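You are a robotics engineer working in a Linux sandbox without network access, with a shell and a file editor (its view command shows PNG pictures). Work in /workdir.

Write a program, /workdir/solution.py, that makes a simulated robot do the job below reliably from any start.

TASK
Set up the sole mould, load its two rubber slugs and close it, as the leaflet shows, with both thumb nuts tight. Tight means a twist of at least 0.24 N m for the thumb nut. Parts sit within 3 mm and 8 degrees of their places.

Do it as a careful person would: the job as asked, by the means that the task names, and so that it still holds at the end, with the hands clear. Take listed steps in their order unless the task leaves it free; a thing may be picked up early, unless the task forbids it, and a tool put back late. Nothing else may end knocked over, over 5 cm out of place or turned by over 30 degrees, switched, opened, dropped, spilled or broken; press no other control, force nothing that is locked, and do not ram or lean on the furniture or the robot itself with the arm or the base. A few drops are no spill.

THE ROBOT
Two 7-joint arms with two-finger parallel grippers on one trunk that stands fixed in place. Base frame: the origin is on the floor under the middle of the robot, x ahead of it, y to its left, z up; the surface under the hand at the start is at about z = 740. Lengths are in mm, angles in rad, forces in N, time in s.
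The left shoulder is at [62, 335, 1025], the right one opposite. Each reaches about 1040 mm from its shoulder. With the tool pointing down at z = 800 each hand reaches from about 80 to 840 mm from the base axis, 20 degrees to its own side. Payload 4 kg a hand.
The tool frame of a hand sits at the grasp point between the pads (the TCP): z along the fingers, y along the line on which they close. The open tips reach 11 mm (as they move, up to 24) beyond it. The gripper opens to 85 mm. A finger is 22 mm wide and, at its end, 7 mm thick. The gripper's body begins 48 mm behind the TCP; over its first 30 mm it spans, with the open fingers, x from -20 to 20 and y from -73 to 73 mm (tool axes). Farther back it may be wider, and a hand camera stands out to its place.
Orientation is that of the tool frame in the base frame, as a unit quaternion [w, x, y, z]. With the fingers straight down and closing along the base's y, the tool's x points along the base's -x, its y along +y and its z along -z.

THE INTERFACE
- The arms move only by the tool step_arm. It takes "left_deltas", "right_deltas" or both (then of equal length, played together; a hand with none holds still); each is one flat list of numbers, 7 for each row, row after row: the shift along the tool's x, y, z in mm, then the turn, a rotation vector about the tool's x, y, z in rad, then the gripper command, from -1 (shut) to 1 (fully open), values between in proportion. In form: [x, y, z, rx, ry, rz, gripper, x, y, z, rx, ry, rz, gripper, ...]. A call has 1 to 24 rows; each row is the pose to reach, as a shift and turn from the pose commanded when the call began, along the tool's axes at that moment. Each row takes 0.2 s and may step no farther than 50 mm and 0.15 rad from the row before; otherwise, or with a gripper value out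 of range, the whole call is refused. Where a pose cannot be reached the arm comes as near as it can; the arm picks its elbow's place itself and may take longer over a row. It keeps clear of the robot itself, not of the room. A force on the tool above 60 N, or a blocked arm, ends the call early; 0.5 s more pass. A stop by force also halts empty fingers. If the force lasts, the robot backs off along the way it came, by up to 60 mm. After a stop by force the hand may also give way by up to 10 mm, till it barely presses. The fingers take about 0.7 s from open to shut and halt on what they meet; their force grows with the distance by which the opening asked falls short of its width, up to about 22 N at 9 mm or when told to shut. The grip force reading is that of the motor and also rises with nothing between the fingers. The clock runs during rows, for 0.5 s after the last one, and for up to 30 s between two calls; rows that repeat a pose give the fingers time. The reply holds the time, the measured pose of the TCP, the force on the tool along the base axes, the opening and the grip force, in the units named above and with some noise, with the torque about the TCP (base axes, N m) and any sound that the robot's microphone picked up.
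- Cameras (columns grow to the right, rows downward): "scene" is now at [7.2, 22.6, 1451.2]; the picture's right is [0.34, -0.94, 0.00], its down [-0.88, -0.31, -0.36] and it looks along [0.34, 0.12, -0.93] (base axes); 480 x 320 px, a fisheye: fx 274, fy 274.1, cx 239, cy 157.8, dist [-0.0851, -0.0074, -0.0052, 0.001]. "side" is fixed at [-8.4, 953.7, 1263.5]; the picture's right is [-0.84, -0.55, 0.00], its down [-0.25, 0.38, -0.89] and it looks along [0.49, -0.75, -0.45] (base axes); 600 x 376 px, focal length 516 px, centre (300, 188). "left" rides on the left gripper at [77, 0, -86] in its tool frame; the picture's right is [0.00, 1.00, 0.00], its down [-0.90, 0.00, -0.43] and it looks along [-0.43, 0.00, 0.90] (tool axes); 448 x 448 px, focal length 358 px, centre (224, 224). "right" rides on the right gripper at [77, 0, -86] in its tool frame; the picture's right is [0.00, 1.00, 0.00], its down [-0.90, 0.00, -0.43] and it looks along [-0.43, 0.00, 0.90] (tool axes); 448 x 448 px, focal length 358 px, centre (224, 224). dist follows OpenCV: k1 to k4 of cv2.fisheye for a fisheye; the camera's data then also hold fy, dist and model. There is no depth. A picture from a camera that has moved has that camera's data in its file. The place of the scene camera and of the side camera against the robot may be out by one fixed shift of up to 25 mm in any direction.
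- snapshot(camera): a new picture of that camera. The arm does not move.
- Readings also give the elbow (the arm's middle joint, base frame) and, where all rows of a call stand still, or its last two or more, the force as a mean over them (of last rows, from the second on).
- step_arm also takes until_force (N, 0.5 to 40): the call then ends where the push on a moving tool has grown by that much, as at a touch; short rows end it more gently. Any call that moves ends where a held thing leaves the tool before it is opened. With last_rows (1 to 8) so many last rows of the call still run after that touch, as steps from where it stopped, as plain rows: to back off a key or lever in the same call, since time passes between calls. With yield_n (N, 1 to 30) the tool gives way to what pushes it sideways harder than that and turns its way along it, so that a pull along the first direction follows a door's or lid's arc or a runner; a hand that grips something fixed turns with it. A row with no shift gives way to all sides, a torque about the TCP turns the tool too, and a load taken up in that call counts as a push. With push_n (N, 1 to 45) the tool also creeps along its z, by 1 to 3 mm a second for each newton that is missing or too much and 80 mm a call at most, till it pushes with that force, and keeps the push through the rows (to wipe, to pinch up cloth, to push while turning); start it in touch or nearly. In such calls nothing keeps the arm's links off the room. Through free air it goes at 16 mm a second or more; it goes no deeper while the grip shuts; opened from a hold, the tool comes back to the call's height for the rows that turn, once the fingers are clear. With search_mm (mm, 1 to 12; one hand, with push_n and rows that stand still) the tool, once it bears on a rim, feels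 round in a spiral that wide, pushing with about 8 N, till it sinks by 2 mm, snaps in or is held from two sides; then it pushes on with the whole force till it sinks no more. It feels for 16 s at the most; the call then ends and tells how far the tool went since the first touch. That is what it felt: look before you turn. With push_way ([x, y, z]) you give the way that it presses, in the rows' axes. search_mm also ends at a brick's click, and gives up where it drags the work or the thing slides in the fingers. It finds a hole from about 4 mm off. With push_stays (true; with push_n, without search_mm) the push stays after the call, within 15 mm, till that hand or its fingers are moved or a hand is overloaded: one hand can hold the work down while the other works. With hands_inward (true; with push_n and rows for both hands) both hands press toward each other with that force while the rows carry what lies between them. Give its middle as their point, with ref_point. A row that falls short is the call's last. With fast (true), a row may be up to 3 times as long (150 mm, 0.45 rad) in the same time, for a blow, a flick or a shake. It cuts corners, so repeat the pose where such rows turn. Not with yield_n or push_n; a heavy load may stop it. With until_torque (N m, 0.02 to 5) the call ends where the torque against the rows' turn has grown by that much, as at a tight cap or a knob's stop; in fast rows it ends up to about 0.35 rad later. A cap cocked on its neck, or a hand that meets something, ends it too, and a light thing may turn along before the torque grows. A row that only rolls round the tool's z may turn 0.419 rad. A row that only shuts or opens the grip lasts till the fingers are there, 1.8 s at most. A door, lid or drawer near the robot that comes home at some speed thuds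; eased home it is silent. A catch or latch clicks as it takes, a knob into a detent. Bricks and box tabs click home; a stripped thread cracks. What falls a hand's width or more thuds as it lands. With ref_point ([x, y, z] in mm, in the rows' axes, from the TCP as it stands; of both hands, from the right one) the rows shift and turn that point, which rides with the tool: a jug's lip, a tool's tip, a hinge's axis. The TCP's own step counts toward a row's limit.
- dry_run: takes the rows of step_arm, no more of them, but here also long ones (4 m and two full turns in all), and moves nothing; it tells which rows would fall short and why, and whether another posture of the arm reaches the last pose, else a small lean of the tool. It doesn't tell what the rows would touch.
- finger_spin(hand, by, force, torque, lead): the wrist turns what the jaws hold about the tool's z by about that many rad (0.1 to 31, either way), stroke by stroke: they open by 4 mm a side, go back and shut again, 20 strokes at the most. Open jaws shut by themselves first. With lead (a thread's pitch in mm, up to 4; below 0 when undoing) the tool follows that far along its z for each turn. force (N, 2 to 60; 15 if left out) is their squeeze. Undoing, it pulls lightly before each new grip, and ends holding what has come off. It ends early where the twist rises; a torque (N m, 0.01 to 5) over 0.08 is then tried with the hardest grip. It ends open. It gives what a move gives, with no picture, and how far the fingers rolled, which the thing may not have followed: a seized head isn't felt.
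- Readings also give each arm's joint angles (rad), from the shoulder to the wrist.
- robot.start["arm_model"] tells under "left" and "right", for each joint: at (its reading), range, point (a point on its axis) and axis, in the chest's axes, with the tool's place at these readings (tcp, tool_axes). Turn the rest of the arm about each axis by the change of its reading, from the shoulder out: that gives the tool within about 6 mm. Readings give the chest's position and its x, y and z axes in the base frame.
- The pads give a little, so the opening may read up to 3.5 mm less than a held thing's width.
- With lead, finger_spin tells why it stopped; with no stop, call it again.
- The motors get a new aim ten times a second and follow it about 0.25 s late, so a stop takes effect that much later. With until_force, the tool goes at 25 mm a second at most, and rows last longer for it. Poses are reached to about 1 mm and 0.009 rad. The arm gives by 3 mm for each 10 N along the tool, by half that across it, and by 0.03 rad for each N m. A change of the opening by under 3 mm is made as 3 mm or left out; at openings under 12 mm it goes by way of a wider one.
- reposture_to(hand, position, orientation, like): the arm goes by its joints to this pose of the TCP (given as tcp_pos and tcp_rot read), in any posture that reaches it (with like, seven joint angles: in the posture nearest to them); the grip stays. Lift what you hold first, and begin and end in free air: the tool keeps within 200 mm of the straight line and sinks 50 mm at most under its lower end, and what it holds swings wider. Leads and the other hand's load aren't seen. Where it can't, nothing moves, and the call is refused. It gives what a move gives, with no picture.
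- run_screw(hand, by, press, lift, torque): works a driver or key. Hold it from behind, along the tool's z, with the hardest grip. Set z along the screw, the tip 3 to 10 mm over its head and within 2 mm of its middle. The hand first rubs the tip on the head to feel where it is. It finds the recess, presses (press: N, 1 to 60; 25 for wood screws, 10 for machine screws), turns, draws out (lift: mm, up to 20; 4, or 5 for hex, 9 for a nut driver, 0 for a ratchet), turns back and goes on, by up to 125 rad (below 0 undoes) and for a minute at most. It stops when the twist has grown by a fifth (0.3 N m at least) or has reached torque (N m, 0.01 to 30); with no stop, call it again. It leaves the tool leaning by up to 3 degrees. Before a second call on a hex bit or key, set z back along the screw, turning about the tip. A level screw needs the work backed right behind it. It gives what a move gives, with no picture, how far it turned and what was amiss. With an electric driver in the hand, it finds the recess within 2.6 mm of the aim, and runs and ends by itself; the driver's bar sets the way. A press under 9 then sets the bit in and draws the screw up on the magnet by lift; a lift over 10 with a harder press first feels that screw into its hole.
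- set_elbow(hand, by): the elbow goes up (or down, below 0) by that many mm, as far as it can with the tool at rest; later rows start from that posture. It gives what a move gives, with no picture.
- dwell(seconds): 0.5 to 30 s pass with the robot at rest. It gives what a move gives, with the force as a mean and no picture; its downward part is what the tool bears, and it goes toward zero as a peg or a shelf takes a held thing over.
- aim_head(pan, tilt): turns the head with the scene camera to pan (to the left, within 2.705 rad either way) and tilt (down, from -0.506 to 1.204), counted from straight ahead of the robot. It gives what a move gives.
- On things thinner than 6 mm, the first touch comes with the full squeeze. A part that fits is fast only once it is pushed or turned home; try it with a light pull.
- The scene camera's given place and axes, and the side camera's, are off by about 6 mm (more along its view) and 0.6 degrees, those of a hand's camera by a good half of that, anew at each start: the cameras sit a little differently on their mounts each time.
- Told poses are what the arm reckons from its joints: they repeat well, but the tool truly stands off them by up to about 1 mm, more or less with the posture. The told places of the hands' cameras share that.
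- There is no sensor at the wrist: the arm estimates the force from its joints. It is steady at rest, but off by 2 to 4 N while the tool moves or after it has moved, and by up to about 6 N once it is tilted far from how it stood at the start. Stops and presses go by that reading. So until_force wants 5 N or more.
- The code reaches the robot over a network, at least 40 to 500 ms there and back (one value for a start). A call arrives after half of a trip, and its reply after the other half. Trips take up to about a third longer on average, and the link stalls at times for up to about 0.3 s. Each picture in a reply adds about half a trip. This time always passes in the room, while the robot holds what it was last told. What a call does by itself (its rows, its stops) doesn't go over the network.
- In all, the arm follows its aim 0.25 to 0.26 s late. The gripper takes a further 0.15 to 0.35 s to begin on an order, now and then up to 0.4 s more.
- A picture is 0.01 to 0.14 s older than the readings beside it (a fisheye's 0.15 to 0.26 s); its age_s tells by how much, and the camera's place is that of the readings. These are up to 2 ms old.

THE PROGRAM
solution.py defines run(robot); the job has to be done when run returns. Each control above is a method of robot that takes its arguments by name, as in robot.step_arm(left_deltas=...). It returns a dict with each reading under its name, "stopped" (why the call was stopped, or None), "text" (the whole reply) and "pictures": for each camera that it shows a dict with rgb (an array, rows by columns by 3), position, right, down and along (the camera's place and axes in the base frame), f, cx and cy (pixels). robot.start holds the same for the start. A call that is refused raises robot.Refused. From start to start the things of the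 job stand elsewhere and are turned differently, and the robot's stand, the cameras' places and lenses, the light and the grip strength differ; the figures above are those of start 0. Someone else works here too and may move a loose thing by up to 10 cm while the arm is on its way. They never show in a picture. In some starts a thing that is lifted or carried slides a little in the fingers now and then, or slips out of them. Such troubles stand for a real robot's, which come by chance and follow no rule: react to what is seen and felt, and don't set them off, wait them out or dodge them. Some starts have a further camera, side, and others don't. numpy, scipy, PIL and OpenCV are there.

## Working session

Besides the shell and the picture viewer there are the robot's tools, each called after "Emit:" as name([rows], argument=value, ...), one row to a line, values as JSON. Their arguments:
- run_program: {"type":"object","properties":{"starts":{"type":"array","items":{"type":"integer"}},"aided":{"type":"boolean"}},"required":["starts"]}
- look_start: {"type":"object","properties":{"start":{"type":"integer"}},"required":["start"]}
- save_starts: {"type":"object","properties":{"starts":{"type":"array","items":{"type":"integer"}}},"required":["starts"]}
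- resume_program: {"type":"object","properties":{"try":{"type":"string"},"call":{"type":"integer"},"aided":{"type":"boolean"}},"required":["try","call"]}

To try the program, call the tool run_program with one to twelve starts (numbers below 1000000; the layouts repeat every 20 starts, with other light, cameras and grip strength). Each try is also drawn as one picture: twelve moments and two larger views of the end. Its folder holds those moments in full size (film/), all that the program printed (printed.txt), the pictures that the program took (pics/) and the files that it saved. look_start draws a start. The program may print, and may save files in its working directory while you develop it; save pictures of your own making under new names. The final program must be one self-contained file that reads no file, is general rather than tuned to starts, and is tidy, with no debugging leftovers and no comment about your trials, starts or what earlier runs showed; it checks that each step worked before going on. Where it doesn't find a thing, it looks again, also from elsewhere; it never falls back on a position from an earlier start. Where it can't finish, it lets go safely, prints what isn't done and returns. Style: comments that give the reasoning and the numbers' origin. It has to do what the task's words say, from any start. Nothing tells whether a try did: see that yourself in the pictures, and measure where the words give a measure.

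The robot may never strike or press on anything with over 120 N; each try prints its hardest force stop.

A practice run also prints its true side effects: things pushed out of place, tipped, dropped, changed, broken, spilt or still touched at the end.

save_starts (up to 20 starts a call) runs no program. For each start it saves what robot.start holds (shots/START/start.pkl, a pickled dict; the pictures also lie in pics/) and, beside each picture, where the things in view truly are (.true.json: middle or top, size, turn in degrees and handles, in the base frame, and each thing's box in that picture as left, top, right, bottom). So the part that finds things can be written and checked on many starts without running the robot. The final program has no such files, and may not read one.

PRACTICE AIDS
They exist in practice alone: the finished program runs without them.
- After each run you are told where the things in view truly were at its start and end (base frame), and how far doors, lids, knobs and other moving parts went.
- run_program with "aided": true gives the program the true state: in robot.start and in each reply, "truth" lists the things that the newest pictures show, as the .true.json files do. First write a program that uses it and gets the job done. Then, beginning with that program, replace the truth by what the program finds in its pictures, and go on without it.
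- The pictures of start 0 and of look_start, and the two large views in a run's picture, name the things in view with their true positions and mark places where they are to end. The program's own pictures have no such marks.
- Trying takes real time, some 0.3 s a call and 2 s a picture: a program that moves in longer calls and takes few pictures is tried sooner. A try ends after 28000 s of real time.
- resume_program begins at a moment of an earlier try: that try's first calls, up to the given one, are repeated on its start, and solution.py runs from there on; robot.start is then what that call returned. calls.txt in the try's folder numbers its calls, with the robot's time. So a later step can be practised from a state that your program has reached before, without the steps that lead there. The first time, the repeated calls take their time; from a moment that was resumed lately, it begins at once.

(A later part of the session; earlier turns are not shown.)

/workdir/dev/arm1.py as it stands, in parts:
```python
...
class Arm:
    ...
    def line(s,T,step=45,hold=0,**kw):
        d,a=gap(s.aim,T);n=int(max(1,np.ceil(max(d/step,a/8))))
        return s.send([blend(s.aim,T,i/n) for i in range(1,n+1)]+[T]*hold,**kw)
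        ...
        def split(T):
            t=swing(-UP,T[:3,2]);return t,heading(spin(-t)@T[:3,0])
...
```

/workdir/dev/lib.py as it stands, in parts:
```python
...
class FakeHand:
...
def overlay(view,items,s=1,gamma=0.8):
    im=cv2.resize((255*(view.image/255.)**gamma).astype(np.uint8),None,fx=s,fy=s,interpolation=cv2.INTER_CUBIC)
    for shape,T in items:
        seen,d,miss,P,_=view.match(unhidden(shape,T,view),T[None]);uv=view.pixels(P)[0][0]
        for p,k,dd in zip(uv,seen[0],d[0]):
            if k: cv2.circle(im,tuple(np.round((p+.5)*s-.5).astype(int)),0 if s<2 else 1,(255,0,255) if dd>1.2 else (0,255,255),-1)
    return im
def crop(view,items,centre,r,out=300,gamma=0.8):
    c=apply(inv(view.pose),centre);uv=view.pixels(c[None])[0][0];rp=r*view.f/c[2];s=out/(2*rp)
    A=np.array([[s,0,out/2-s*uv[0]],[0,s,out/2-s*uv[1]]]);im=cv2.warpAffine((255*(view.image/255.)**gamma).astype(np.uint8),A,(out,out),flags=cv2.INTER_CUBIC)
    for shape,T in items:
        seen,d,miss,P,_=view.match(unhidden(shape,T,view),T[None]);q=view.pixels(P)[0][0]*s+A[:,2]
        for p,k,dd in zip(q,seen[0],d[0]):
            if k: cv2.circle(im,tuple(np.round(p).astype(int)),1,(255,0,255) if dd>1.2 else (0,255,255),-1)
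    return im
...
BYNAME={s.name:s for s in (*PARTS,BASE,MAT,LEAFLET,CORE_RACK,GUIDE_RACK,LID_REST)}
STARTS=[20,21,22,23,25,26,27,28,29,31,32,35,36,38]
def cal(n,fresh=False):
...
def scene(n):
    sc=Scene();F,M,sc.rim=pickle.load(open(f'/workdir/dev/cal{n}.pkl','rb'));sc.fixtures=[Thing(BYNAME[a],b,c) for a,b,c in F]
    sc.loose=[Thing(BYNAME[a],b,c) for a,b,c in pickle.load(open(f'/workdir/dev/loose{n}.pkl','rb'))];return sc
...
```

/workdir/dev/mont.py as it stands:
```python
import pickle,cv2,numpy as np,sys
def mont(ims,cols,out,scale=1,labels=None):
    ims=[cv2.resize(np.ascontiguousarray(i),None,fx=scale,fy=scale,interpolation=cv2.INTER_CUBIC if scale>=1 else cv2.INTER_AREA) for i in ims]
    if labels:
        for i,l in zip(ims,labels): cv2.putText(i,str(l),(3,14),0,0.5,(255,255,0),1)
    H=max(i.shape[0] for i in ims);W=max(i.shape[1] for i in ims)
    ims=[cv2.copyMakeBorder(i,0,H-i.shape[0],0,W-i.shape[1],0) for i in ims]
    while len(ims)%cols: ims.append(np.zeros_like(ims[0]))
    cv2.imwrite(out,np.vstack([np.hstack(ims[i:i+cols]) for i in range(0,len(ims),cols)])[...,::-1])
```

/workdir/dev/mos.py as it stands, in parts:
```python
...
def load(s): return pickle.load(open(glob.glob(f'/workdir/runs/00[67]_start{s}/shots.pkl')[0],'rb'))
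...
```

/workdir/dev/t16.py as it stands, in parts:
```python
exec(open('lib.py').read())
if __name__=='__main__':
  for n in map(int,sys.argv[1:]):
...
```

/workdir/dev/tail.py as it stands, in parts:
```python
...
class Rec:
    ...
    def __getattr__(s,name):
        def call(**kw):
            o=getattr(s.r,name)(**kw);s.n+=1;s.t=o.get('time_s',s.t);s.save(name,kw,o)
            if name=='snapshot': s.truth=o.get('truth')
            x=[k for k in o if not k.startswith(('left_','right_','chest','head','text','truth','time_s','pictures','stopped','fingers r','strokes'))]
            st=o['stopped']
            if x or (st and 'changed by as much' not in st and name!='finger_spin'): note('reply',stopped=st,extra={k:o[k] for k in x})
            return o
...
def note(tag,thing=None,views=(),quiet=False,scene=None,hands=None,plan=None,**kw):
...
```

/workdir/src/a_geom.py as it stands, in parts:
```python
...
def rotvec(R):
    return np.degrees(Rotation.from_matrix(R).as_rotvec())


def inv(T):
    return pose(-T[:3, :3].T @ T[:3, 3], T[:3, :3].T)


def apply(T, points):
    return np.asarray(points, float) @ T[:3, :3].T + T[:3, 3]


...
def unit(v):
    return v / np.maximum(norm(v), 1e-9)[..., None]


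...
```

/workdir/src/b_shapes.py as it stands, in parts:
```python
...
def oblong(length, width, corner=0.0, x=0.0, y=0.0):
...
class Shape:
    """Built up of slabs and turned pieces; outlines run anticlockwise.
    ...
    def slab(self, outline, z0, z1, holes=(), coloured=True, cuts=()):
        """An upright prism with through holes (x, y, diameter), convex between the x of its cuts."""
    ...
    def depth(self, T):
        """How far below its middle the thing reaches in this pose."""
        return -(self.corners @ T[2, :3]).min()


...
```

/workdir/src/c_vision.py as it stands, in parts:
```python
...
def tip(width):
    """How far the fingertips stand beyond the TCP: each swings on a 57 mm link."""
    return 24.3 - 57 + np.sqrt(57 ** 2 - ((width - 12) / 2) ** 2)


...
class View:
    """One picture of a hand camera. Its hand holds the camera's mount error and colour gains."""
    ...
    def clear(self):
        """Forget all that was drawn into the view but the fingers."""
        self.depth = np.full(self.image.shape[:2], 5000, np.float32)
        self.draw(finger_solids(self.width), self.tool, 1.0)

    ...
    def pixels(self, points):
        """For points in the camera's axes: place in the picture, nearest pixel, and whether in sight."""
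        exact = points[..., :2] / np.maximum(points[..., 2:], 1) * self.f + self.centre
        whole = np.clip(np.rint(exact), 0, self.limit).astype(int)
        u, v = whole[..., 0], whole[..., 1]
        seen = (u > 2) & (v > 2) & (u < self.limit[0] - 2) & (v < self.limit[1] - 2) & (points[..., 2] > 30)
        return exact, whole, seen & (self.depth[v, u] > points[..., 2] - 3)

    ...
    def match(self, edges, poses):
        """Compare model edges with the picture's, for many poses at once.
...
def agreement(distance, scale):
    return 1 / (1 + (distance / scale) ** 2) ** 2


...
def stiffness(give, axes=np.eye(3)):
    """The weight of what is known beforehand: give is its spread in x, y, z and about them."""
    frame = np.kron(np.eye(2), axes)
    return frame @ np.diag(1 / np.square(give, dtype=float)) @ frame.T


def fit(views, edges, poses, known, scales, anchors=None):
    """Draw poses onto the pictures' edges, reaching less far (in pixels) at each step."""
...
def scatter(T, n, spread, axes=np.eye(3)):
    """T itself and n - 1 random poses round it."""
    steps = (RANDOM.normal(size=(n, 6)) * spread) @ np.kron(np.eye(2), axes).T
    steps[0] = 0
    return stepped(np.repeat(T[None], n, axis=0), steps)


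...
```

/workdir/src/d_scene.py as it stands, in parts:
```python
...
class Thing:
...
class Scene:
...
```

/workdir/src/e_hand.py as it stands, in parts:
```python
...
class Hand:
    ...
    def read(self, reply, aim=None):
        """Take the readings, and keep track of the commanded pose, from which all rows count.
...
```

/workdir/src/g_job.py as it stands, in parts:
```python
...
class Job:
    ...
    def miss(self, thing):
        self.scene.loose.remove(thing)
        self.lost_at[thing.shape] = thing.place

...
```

```bash
cd /workdir && python3 - <<'E'
p='dev/tail.py';s=open(p).read()
s=s.replace("'fingers r','strokes'))]","'fingers r','strokes','taken','stopped')) and 'allow a turn' not in k and o[k]!='row 1']")
s=s.replace("'changed by as much' not in st and name!='finger_spin')","'changed by as much' not in st and name!='finger_spin')").replace("note('reply',stopped=st,extra={k:o[k] for k in x})","note('reply',stopped=st and st[:110],extra={k:o[k] for k in x})")
open(p,'w').write(s)
E
grep -v " cand \| reply \| plan " runs/012_start40/log.txt | sed 's/ ratings=.*//; s/ last=.*//; s/ want=.*//' | cut -d' ' -f1,3- | cut -c1-130 | awk '$1>120 && $1<480' | grep -v "mould base\| near " ; grep reply runs/012_start40/log.txt | grep -v "allow a turn\|taken\|changed by as much\|'row 1'" | cut -c1-200 | head
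```

```text
125 measure core pin s0.77 [521.3 -100.6 761.2] t0 tru[1.3 1.4 0.19]t0 joint=0.74 moved=[1.6 0.91 -0]
128 grasp short=0.22 width=9.9
132 load core pin s0.46 tru[0.15 1.7 -0.34]t1 rated=[0.46 0.48] off=[-0.32 -0.75 -0.06 -0.02 0.22 0]
135 down err=[0.19 -0.02 -0.25] force=[1.9 -1.4 2.0] width=9.9
138 seated core pin s0.73 tru[0.92 2.2 0.36]t0 off=[0.14 0.65 0.02] turn=[-0.27 0.22 0.02]
147 measure core pin s0.87 [503.0 -165.4 761.2] t0 tru[0.04 0.61 0.18]t0 joint=0.9 moved=[0.1 0.01 -0.01]
150 grasp short=0.75 width=9.9
154 load core pin s0.62 tru[-0.29 0.88 -0.68]t1 rated=[0.62 0.68] off=[0.27 0.01 0.16 -0.12 0.06 0]
157 down err=[-0.05 0.13 0.73] force=[0.4 -0.6 2.6] width=9.9
160 seated core pin s0.80 tru[-0.23 0.79 -0.04]t0 off=[0.11 -0.23 0.44] turn=[-0.09 0.83 -0.02]
166 measure core pin s0.88 [315.5 152.0 752.3] t0 tru[0.49 -0.01 0.28]t0 joint=0.91 moved=[-0.26 -1.4 -0.02]
169 grasp short=0.54 width=9.9
172 load core pin s0.61 tru[-0.16 1.2 0.1]t0 rated=[0.61 0.65] off=[0.26 -0.02 0.17 -0.03 0.1 0]
175 down err=[-0.02 0.33 0.05] force=[0.2 -3.5 6.9] width=9.9
179 seated core pin s0.83 tru[0.41 1.2 0.03]t0 off=[-0.2 0.04 0.58] turn=[-0.59 0.56 -0.05]
189 measure core pin s0.90 [444.0 -259.6 752.3] t0 tru[2.0 1.4 0.29]t0 joint=0.88 moved=[1.7 1.1 0]
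192 grasp short=1 width=9.9
195 load core pin s0.57 tru[1.0 -1.9 4.5]t1 rated=[0.28 0.57] off=[4.5 -0.71 -4.4 -0.66 10.5 -0.16]
198 down err=[0.37 -0.31 14.3] force=[1.2 -2.5 0.1] width=9.9
199 load core pin s0.48 tru[2.1 -3.1 3.6]t11 rated=[0.48 0.48] off=[0.45 -0.38 0.01 -0.06 -0.14 -0.04]
203 down err=[0.61 -0.3 14.5] force=[-0.8 -2.6 -0.2] width=9.9
204 load core pin s0.46 tru[2.2 -2.3 3.8]t11 rated=[0.46 0.38] off=[-0.35 -0.23 -0.13 -0.16 -0 -0.12]
208 down err=[0.32 -0.55 14.0] force=[-0.9 -2.2 1.1] width=9.6
209 load core pin s0.49 tru[1.5 -3.5 4.6]t11 rated=[0.49 0.41] off=[0.39 0.13 0.06 0.02 0.07 0.01]
213 down err=[0.19 0.21 14.6] force=[0 -2.1 0.3] width=9.6
214 load core pin s0.54 tru[1.5 -3.9 3.9]t11 rated=[0.54 0.54] off=[0.34 0.09 0.01 -0.03 0.06 -0.02]
214 TROUBLE text=the core pin does not go into its place
218 load core pin s0.77 tru[1.2 2.4 3.0]t11 rated=[0.32 0.77] off=[-1.1 0.86 1.0 0.16 -11.5 0.2]
221 down err=[-0.13 -0.4 3.9] force=[0.4 -2.6 -0.2] width=9.6
229 measure core pin s0.86 [371.6 45.4 761.2] t0 tru[0.58 1.4 0.19]t0 joint=0.86 moved=[-0.18 -0.25 -3.9]
232 grasp short=0.29 width=9.9
235 load core pin s0.78 tru[-0.06 1.5 0.03]t0 rated=[0.78 0.79] off=[-0.52 0.12 -0.23 0 0.59 0]
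239 down err=[0.17 -0.25 -0.03] force=[1.4 -1.4 -1.3] width=9.9
242 seated core pin s0.76 tru[0.17 1.4 0.18]t0 off=[-0 0.47 -0.08] turn=[0.36 0.58 0]
247 measure slug s0.75 [356.3 139.1 747.0] t0 tru[0.27 1.1 0]t0 joint=0.83 moved=[-0.03 0.02 0.02]
250 grasp short=1.3 width=25.5
253 load slug s0.81 tru[-0.58 0.26 -1.5]t1 rated=[0.67 0.81] off=[-1.2 -0.28 0.95 -0.17 1.2 0.01]
256 down err=[0.6 -0.05 -1.1] force=[0.2 -1.4 7.6] width=25.5
260 seated slug s0.69 tru[0.97 1.5 0.2]t0 off=[-0.8 1.2 0.13] turn=[1.1 0.43 -0]
269 measure slug s0.77 [325.3 196.7 747.0] t0 tru[0.31 0.69 -0.01]t0 joint=0.8 moved=[-0.57 -1.2 -0]
272 grasp short=0.35 width=25.5
275 load slug s0.79 tru[0.39 -0.56 -2.9]t0 rated=[0.71 0.79] off=[-1.5 0.15 2.5 -0.18 -2.0 -0.03]
278 down err=[0.87 0.69 -1.5] force=[-1.2 -0.3 3.8] width=25.5
281 seated slug s0.66 tru[-0.79 1.0 -0.18]t0 off=[-2.2 0.51 0.38] turn=[-0.11 0.19 -0.06]
286 seated slug s0.67 tru[-0.58 0.57 -0.52]t0 off=[-1.9 0.59 0.31] turn=[1.2 0.26 0.02]
291 measure guide pin s0.71 [575.2 26.5 777.9] t0 tru[0.2 0.48 -0.1]t0 joint=0.82 moved=[0.22 0.01 -0.11]
294 grasp short=0.64 width=9.9
297 load guide pin s0.69 tru[0.36 0.26 -0.03]t0 rated=[0.69 0.74] off=[-0.09 0.55 0.12 -0.29 -0.3 -0.03]
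300 down err=[0.16 0.01 -0.02] force=[1.2 -0.8 2.0] width=9.9
303 seated guide pin s0.76 tru[0.57 0.54 -0.19]t0 off=[0.19 0.4 0.27] turn=[0.26 -0.28 -0.03]
317 measure guide pin s0.81 [575.5 -36.8 777.9] t0 tru[0.52 1.2 -0.1]t0 joint=0.8 moved=[0.6 0.7 -0.11]
320 grasp short=0.51 width=9.9
323 load guide pin s0.82 tru[-0.88 -1.8 -3.7]t0 rated=[0.74 0.82] off=[-2.6 0.08 3.6 0.06 1.4 -0.01]
326 down err=[-0.27 -1.4 10.4] force=[1.4 -5.1 -0.5] width=9.9
327 rubbed err=[-0.67 -2.0 -2.7] force=[0.7 -3.8 0.7] width=9.9
330 seated guide pin s0.84 tru[0.15 0.35 -0.31]t0 off=[1.1 -0.12 -0.34] turn=[0.13 -0.25 -0.08]
337 measure guide pin s0.84 [575.6 -100.9 777.9] t0 tru[0.59 1.1 -0.1]t0 joint=0.76 moved=[0.73 0.65 -0.1]
340 grasp short=0.95 width=9.9
344 load guide pin s0.85 tru[0.22 1.5 -0.91]t0 rated=[0.85 0.84] off=[-0.04 -0.31 0.21 -0.14 0.05 -0]
347 down err=[-0.5 0.07 -0.32] force=[1.1 -2.2 1.0] width=9.9
350 seated guide pin s0.85 tru[0.06 1.3 -0.2]t0 off=[-0.02 -0.31 -0.15] turn=[0.27 0.02 -0]
361 measure guide pin s0.79 [576.2 -164.0 777.9] t0 tru[1.2 2.0 -0.1]t0 joint=0.79 moved=[1.4 1.6 -0.11]
364 grasp short=0.76 width=9.9
371 load guide pin s0.51 tru[0.52 1.8 0.01]t1 rated=[0.51 0.51] off=[-0.21 -0.84 -0.07 0.13 -0.42 0.38]
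374 down err=[-0.29 -0.52 -0.06] force=[1.5 -3.6 1.4] width=9.9
377 seated guide pin s0.80 tru[1.3 0.98 0.19]t0 off=[0.14 0.23 0.03] turn=[-0.14 -1.2 -0.02]
384 measure silver half s0.89 [413.2 496.8 762.0] t0 tru[1.2 0.78 0.02]t0 joint=0.94 moved=[0.65 0.04 0.02]
388 grasp short=0.4 width=26.4
393 load silver half s0.63 tru[-0.48 1.7 10.2]t1 rated=[0.18 0.63] off=[-0.41 -0.57 -10.1 -0.09 -7.6 -0.48]
397 down err=[0.34 -0.77 46.6] force=[1.0 -3.2 -1.1] width=26.4
398 load silver half s0.62 tru[0.05 0.69 8.6]t6 rated=[0.39 0.62] off=[-0.69 -0.21 3.8 -0.24 -13.4 2.5]
402 down err=[-0.11 0.2 10.2] force=[2.0 -2.9 -4.1] width=26.4
403 rubbed err=[-0.01 0.3 10.2] force=[1.5 -1.8 -3.5] width=26.4
404 load silver half s0.66 tru[0.88 -2.2 6.9]t1 rated=[0.56 0.66] off=[2.4 -0.22 4.6 -0.1 -2.3 -0.22]
407 down err=[0.5 0.67 35.1] force=[2.9 -1.7 -3.2] width=26.1
408 rubbed err=[0.7 0.87 34.1] force=[1.6 -0.5 -3.9] width=26.1
409 load silver half s0.68 tru[0.37 4.0 7.8]t9 rated=[0.31 0.68] off=[-4.0 -0.18 -4.3 0.09 0.86 -0.97]
412 down err=[-0.64 1.7 22.6] force=[0.7 0.6 -2.7] width=26.1
413 rubbed err=[-0.74 1.4 22.1] force=[0.8 -0.5 -2.9] width=26.1
414 load silver half s0.69 tru[-0.08 3.1 7.7]t8 rated=[0.69 0.66] off=[-0.86 0.21 0.1 -0.04 -0.19 -0.02]
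414 TROUBLE text=the silver half does not go into its place
417 load silver half s0.85 tru[1.8 1.0 0.87]t2 rated=[0.27 0.85] off=[-2.7 -0.93 7.8 -0.56 0.29 1.5]
420 down err=[-0.54 0.42 1.1] force=[2.6 -3.0 -3.6] width=26.1
427 measure silver half s0.89 [407.7 -97.9 761.9] t0 tru[1.7 1.1 -0.08]t0 joint=0.96 moved=[0.15 -0.24 -1.1]
430 grasp short=0.12 width=26.4
435 load silver half s0.61 tru[-0.11 0.12 5.1]t0 rated=[0.23 0.61] off=[1.4 -1.2 -5.7 -0.45 3.5 1.5]
439 down err=[-0.41 -0.27 29.8] force=[1.4 -2.5 -2.9] width=26.4
440 rubbed err=[0.89 0.53 29.2] force=[0.6 -2.6 -2.3] width=26.4
441 load silver half s0.76 tru[1.3 0.98 0.18]t11 rated=[0.21 0.76] off=[-1.5 -0.88 2.1 -0.38 11.1 0.92]
446 down err=[0.28 -0.22 10.1] force=[1.1 -0.6 -3.0] width=26.4
447 rubbed err=[1.2 -0.52 9.3] force=[-0.2 -1.0 -2.8] width=26.4
448 load silver half s0.82 tru[1.4 0.51 -0.19]t2 rated=[0.82 0.84] off=[-0.53 0.17 -0.15 -0.09 -0.51 0.74]
453 down err=[-0.08 0.39 9.8] force=[-0.7 -0.5 -2.1] width=26.4
454 rubbed err=[0.42 0.59 9.3] force=[-0.4 -0.8 -2.6] width=26.4
455 load silver half s0.81 tru[1.7 0.78 -0.28]t2 rated=[0.81 0.82] off=[-0.08 -0.12 -0.01 -0.26 -0.25 0.51]
459 down err=[0.57 -1.0 7.0] force=[-1.6 -1.0 -4.6] width=26.4
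460 rubbed err=[0.37 -0.94 6.9] force=[-1.4 -1.6 -4.4] width=26.4
461 load silver half s0.88 tru[1.5 0.68 -0.32]t4 rated=[0.56 0.88] off=[0.11 -0.02 1.3 0.21 -3.7 -0.48]
461 TROUBLE text=the silver half does not go into its place
463 load silver half s0.82 tru[1.3 0.77 -0.01]t0 rated=[0.82 0.82] off=[-0.28 -0 0.23 0.04 -0.17 -0.15]
466 down err=[-0.36 -0.26 -0.33] force=[1.0 -2.3 -2.7] width=26.4
473 measure silver half s0.89 [407.4 -62.5 761.9] t0 tru[1.4 1.5 -0.07]t0 joint=0.95 moved=[-0.13 -0.2 0.32]
476 grasp short=0.35 width=26.4
479 load silver half s0.75 tru[0.87 0.83 0.27]t0 rated=[0.2 0.75] off=[-0.23 -2.2 -0.22 -0.98 -0.65 0.49]
```

```bash
cd /workdir/dev && cat >> lib.py <<'E'
class Note: pass
def notes(run):
    f=open(glob.glob(f'/workdir/runs/{run}/notes.pkl')[0],'rb');raw={};N=[];cache={}
    def view(i):
        if i not in cache:
            _,_,side,png,told,fo,c,tool,w,mount,gains=raw[i];h=FakeHand(side);h.pose=tool;h.width=w;h.mount=mount;h.gains=gains
            cache[i]=View(dict(right=told[:3,0],down=told[:3,1],along=told[:3,2],position=told[:3,3],rgb=cv2.imdecode(png,1),f=fo,cx=c[0]+.5,cy=c[1]+.5),h)
        return cache[i]
    un=lambda t:Thing(BYNAME[t[0]],t[1],t[2])
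    while True:
        try: r=pickle.load(f)
        except Exception: break
        if r[0]=='view': raw[r[1]]=r;continue
        n=Note();n.text=r[1];n.call=int(r[1].split()[0]);n.tag=r[1].split()[2];n.thing=r[2] and un(r[2]);n.ids=r[3];n.views=lambda ids=r[3]:[view(i) for i in ids]
        n.scene=Scene();n.scene.fixtures,n.scene.fitted,n.scene.loose=[[un(t) for t in l] for l in r[4]];n.scene.rim=r[5];n.cal=r[6];n.truth=r[7];N.append(n)
    return N
E
cat > show.py <<'E'
exec(open('/workdir/dev/lib.py').read())
# show.py run call[:tag] ... [-r radius] : pictures of notes with the fitted thing drawn in
a=sys.argv[1:];R=0;S=448;C=4
for k in('-r','-s','-c'):
    if k in a: i=a.index(k);v=float(a[i+1]);del a[i:i+2];R,S,C={'-r':(v,S,C),'-s':(R,int(v),C),'-c':(R,S,int(v))}[k]
ims=[];lab=[]
for x in a:
    if '_' in x: N=notes(x);continue
    c,_,tag=x.partition(':')
    for n in N:
        if n.call==int(c) and n.ids and (n.tag==tag or not tag and n.tag!='mould'):
            for v in n.views():
                v.clear();it=[(n.thing.shape,n.thing.pose)]
                ims.append(crop(v,it,n.thing.place,R,S) if R else cv2.resize(overlay(v,it),(S,S)));lab.append(f'{n.call} {n.tag}')
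mont(ims,min(C,len(ims)),'/workdir/dev/o.png',labels=lab)
E
python3 show.py 012_start40 73 195 323 393 435 479 275 91
```

```text
(no output)
```

View /workdir/dev/o.png

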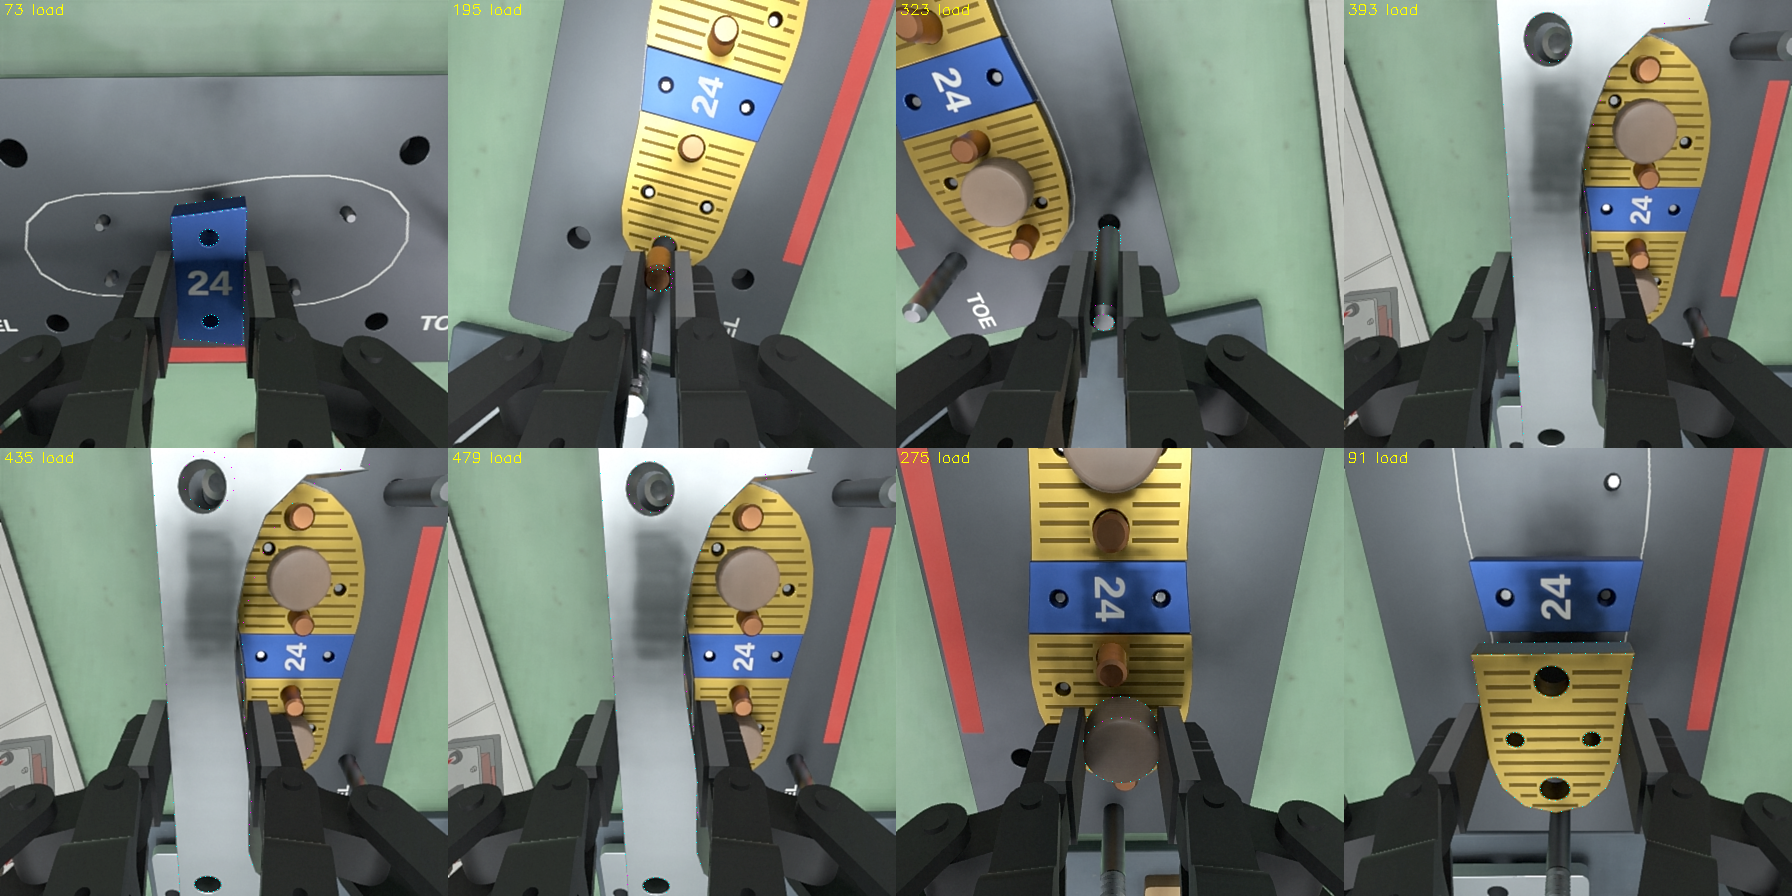

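```bash
cd /workdir/dev && cat > t18.py <<'E'
exec(open('lib.py').read())
N=notes('012_start40')
n=[n for n in N if n.tag=='measure'][0];m=[n for n in N if n.tag=='measure'][5]
ims=[]
def pads(w):
    s=Shape('pads','black',2)
    for side in(-1,1): s.slab(oblong(22,7.5,y=side*(w/2+3.75)),tip(w)-37.5,tip(w),coloured=False)
    return s
for v in n.views()+m.views()[:1]:
    v.depth[:]=5000;print(v.hand.side,v.width,v.hand.mount[:3,3],rotvec(v.hand.mount[:3,:3]))
    for side in(-1,1):
        c=apply(v.tool,np.array([0,side*(v.width/2+4),tip(v.width)-15.]))
        ims.append(crop(v,[(pads(v.width),v.tool)],c,30,420,0.5))
mont(ims,3,'o.png')
E
python3 t18.py
```

```text
left 85.2 [4.73 4.57 1.88] [ 0.05 -0.13  0.03]
left 40.5 [4.73 4.57 1.88] [ 0.05 -0.13  0.03]
right 84.9 [-0.55  1.63  9.6 ] [-0.09  0.14  0.43]
```

View /workdir/dev/o.png

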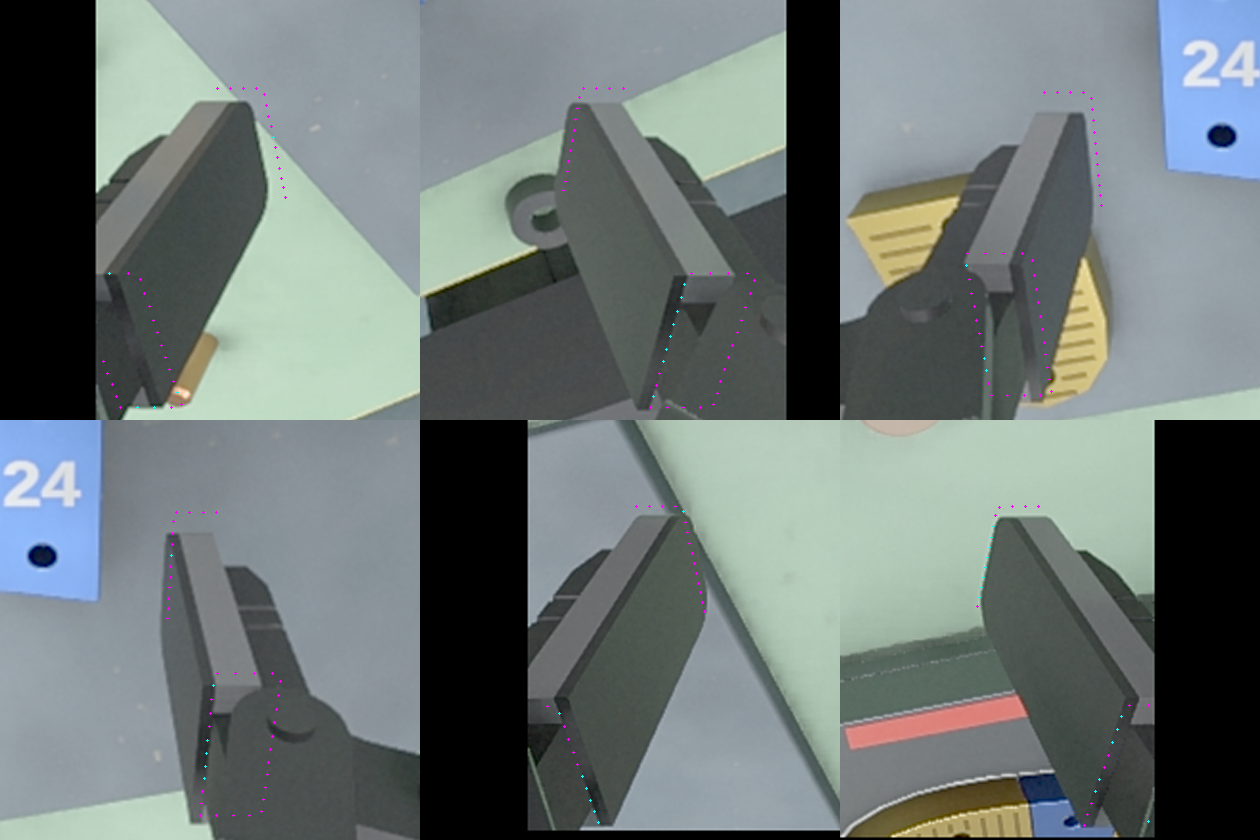

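```bash
cd /workdir/dev && cat > t19.py <<'E'
exec(open('lib.py').read())
# mean picture of the pad's side face (plane x=11) and inner face (y=w/2), over all hands
s=0.1;acc={}
for n in STARTS:
    H,V,T,sc=cal(n)
    for k in H:
        vs=[v for v in V if v.hand is H[k] and v.tag in('survey','calib')];im=np.mean([v.image for v in vs],0).astype(np.float32);v=vs[3];w=np.mean([v.width for v in vs])
        for side in(-1,1):
            z,a=np.meshgrid(np.arange(18,-34,-s),np.arange(-6,16,s),indexing='ij');P=np.dstack([11+0*z,side*(w/2+a),z])
            z2,x=np.meshgrid(np.arange(18,-34,-s),np.arange(-16,16,s),indexing='ij');Q=np.dstack([x,side*(w/2+0*x),z2])
            o=[]
            for G in(P,Q):
                ex=v.pixels(apply(inv(v.pose)@v.tool,G))[0].astype(np.float32);o.append(cv2.remap(im,ex[...,0],ex[...,1],cv2.INTER_LINEAR))
            acc[n,k,side]=np.hstack(o)
pickle.dump(acc,open('pads.pkl','wb'))
ims=[np.mean(list(acc.values()),0),acc[20,'left',1],acc[21,'right',-1]]
out=[]
for im in ims:
    im=np.ascontiguousarray((255*(im/255)**.5).astype(np.uint8))
    for zz in(11,-26.4): cv2.line(im,(0,int((18-zz)/s)),(30,int((18-zz)/s)),(255,0,255),1);cv2.line(im,(500,int((18-zz)/s)),(540,int((18-zz)/s)),(255,0,255),1)
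    for u in(60,135,270,490): cv2.line(im,(u,0),(u,50),(255,0,255),1);cv2.line(im,(u,470),(u,520),(255,0,255),1)
    out.append(im)
mont(out,3,'o.png')
E
python3 t19.py
```

```text
(no output)
```

View /workdir/dev/o.png

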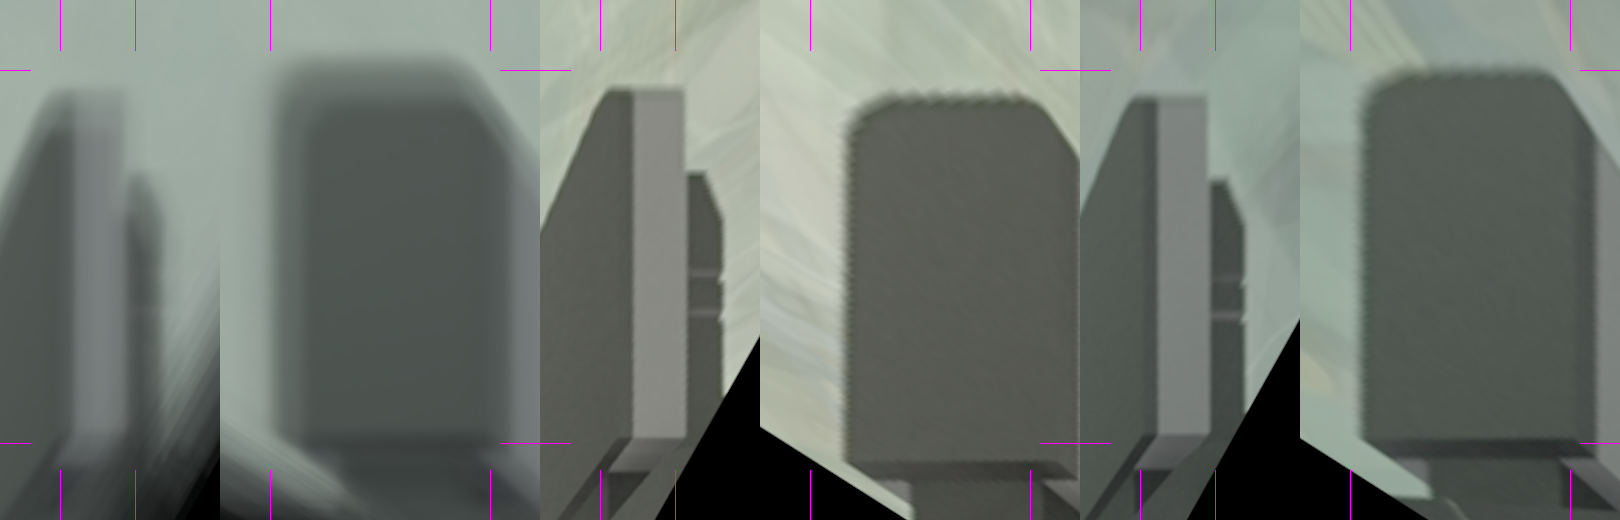

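```bash
cd /workdir/dev && cat > t20.py <<'E'
exec(open('lib.py').read())
import os
if not os.path.exists('means.pkl'):
    o=[]
    for n in STARTS:
        H,V,T,sc=cal(n)
        for k in H:
            vs=[v for v in V if v.hand is H[k] and v.tag in('survey','calib')];v=vs[3]
            o.append((n,k,np.mean([v.image for v in vs],0),v.told,v.f,v.centre,v.tool,np.mean([v.width for v in vs]),H[k].mount))
    pickle.dump(o,open('means.pkl','wb'))
W=[]
for n,k,im,told,f,c,tool,w,m in pickle.load(open('means.pkl','rb')):
    h=FakeHand(k);h.pose=tool;h.width=w;h.mount=m
    v=View(dict(right=told[:3,0],down=told[:3,1],along=told[:3,2],position=told[:3,3],rgb=im,f=f,cx=c[0]+.5,cy=c[1]+.5),h);v.depth[:]=5000;W.append(v)
def lines(w,a=1.3,b=6.6,z1=11.1,z0=-26.4,c=0):
    return dict(A=((11,a,z0+3),(11,a,z1-2)),B=((11,b,z0+3),(11,b,z1-2)),C=((11,a+1,z0),(11,b-1,z0)),D=((11,a+1,z1),(11,b-1,z1)),E=((-6,c,z1),(6,c,z1)),F=((-11,c,z0+3),(-11,c,z1-5)),G=((-8,c,z0),(8,c,z0)))
def edges(w,L):
    R=[];tag=[]
    for k,(p,q) in L.items():
        for s in(-1,1):
            P=(np.linspace(p,q,8)+(0,w/2,0))*(1,s,1);d=unit(P[-1]-P[0]);R.append(np.c_[P,np.tile(np.r_[d,0,0,1,0,0,-1,0],(8,1))]);tag+=[(k,s)]*8
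    R=np.vstack(R);R[:,6:9]=(0,0,-1);R[:,9:12]=(0,0,-1);return R,tag
def go(**kw):
  offs=[];res={};rat=[]
  for v in W:
    E,tag=edges(v.width,lines(v.width,**kw));K=stiffness((3,3,3,.3,.3,.3));seeds=scatter(v.tool,40,(1.5,1.5,1.5,0,0,0))
    P=fit([v],[E],seeds,K,(6,4,3,2,1.5,1,1));seen,d,miss,_,_=v.match(E,P);r=(agreement(d,1.5)*seen).sum(1)/seen.sum(1);i=r.argmax();rat.append(r[i])
    o=inv(v.tool)@P[i];offs.append(np.r_[o[:3,3],rotvec(o[:3,:3])])
    sl=v.match(E,P[i:i+1])[4][0]
    for t,m,dd,e,s in zip(tag,miss[i],d[i],E,sl):
        ax={'A':1,'B':1,'C':2,'D':2,'E':2,'F':0,'G':2}[t[0]];g=s@(inv(v.pose)@v.tool)[:3,ax]*(t[1] if ax==1 else 1)
        res.setdefault(t[0],[]).append(m/g if dd<2.5 else np.nan)
  offs=np.array(offs);print(kw,'rate',np.mean(rat).round(2),np.min(rat).round(2),'mean',offs.mean(0),'sd',offs.std(0))
  print({k:(round(np.nanmedian(x),2).item(),round(np.nanstd(x),2).item(),round(np.isfinite(x).mean(),1).item()) for k,x in res.items()})
if __name__=='__main__':
  go();go(z1=9.5,z0=-26);go(z1=9.5,z0=-26,c=0.3)
E
python3 t20.py
```

```text
{} rate 0.78 0.74 mean [ 0.13 -0.1   0.22 -0.02  0.05  0.02] sd [0.99 0.68 0.93 0.07 0.04 0.08]
{'A': (0.1, 0.05, 0.9), 'B': (-0.06, 0.14, 0.9), 'C': (-0.03, 0.03, 1.0), 'D': (-0.17, 0.67, 0.2), 'E': (-0.14, 0.09, 1.0), 'F': (0.07, 0.09, 1.0), 'G': (0.09, 0.06, 1.0)}
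{'z1': 9.5, 'z0': -26} rate 0.67 0.63 mean [ 0.11 -0.1  -0.21 -0.02  0.06  0.02] sd [0.99 0.68 0.94 0.07 0.03 0.08]
{'A': (0.11, 0.05, 1.0), 'B': (-0.04, 0.1, 1.0), 'C': (-0.04, 0.03, 1.0), 'D': (0.12, 0.77, 0.2), 'E': (1.71, 0.12, 0.8), 'F': (0.09, 0.1, 1.0), 'G': (0.06, 0.05, 0.9)}
{'z1': 9.5, 'z0': -26, 'c': 0.3} rate 0.58 0.55 mean [-0.15 -0.1  -0.19 -0.02  0.09  0.02] sd [1.   0.68 1.11 0.06 0.06 0.08]
{'A': (0.3, 0.09, 1.0), 'B': (0.14, 0.12, 1.0), 'C': (-0.07, 0.04, 0.8), 'D': (-0.04, 0.72, 0.4), 'E': (1.96, 0.13, 0.2), 'F': (-0.21, 0.15, 1.0), 'G': (0.12, 0.08, 0.9)}
```

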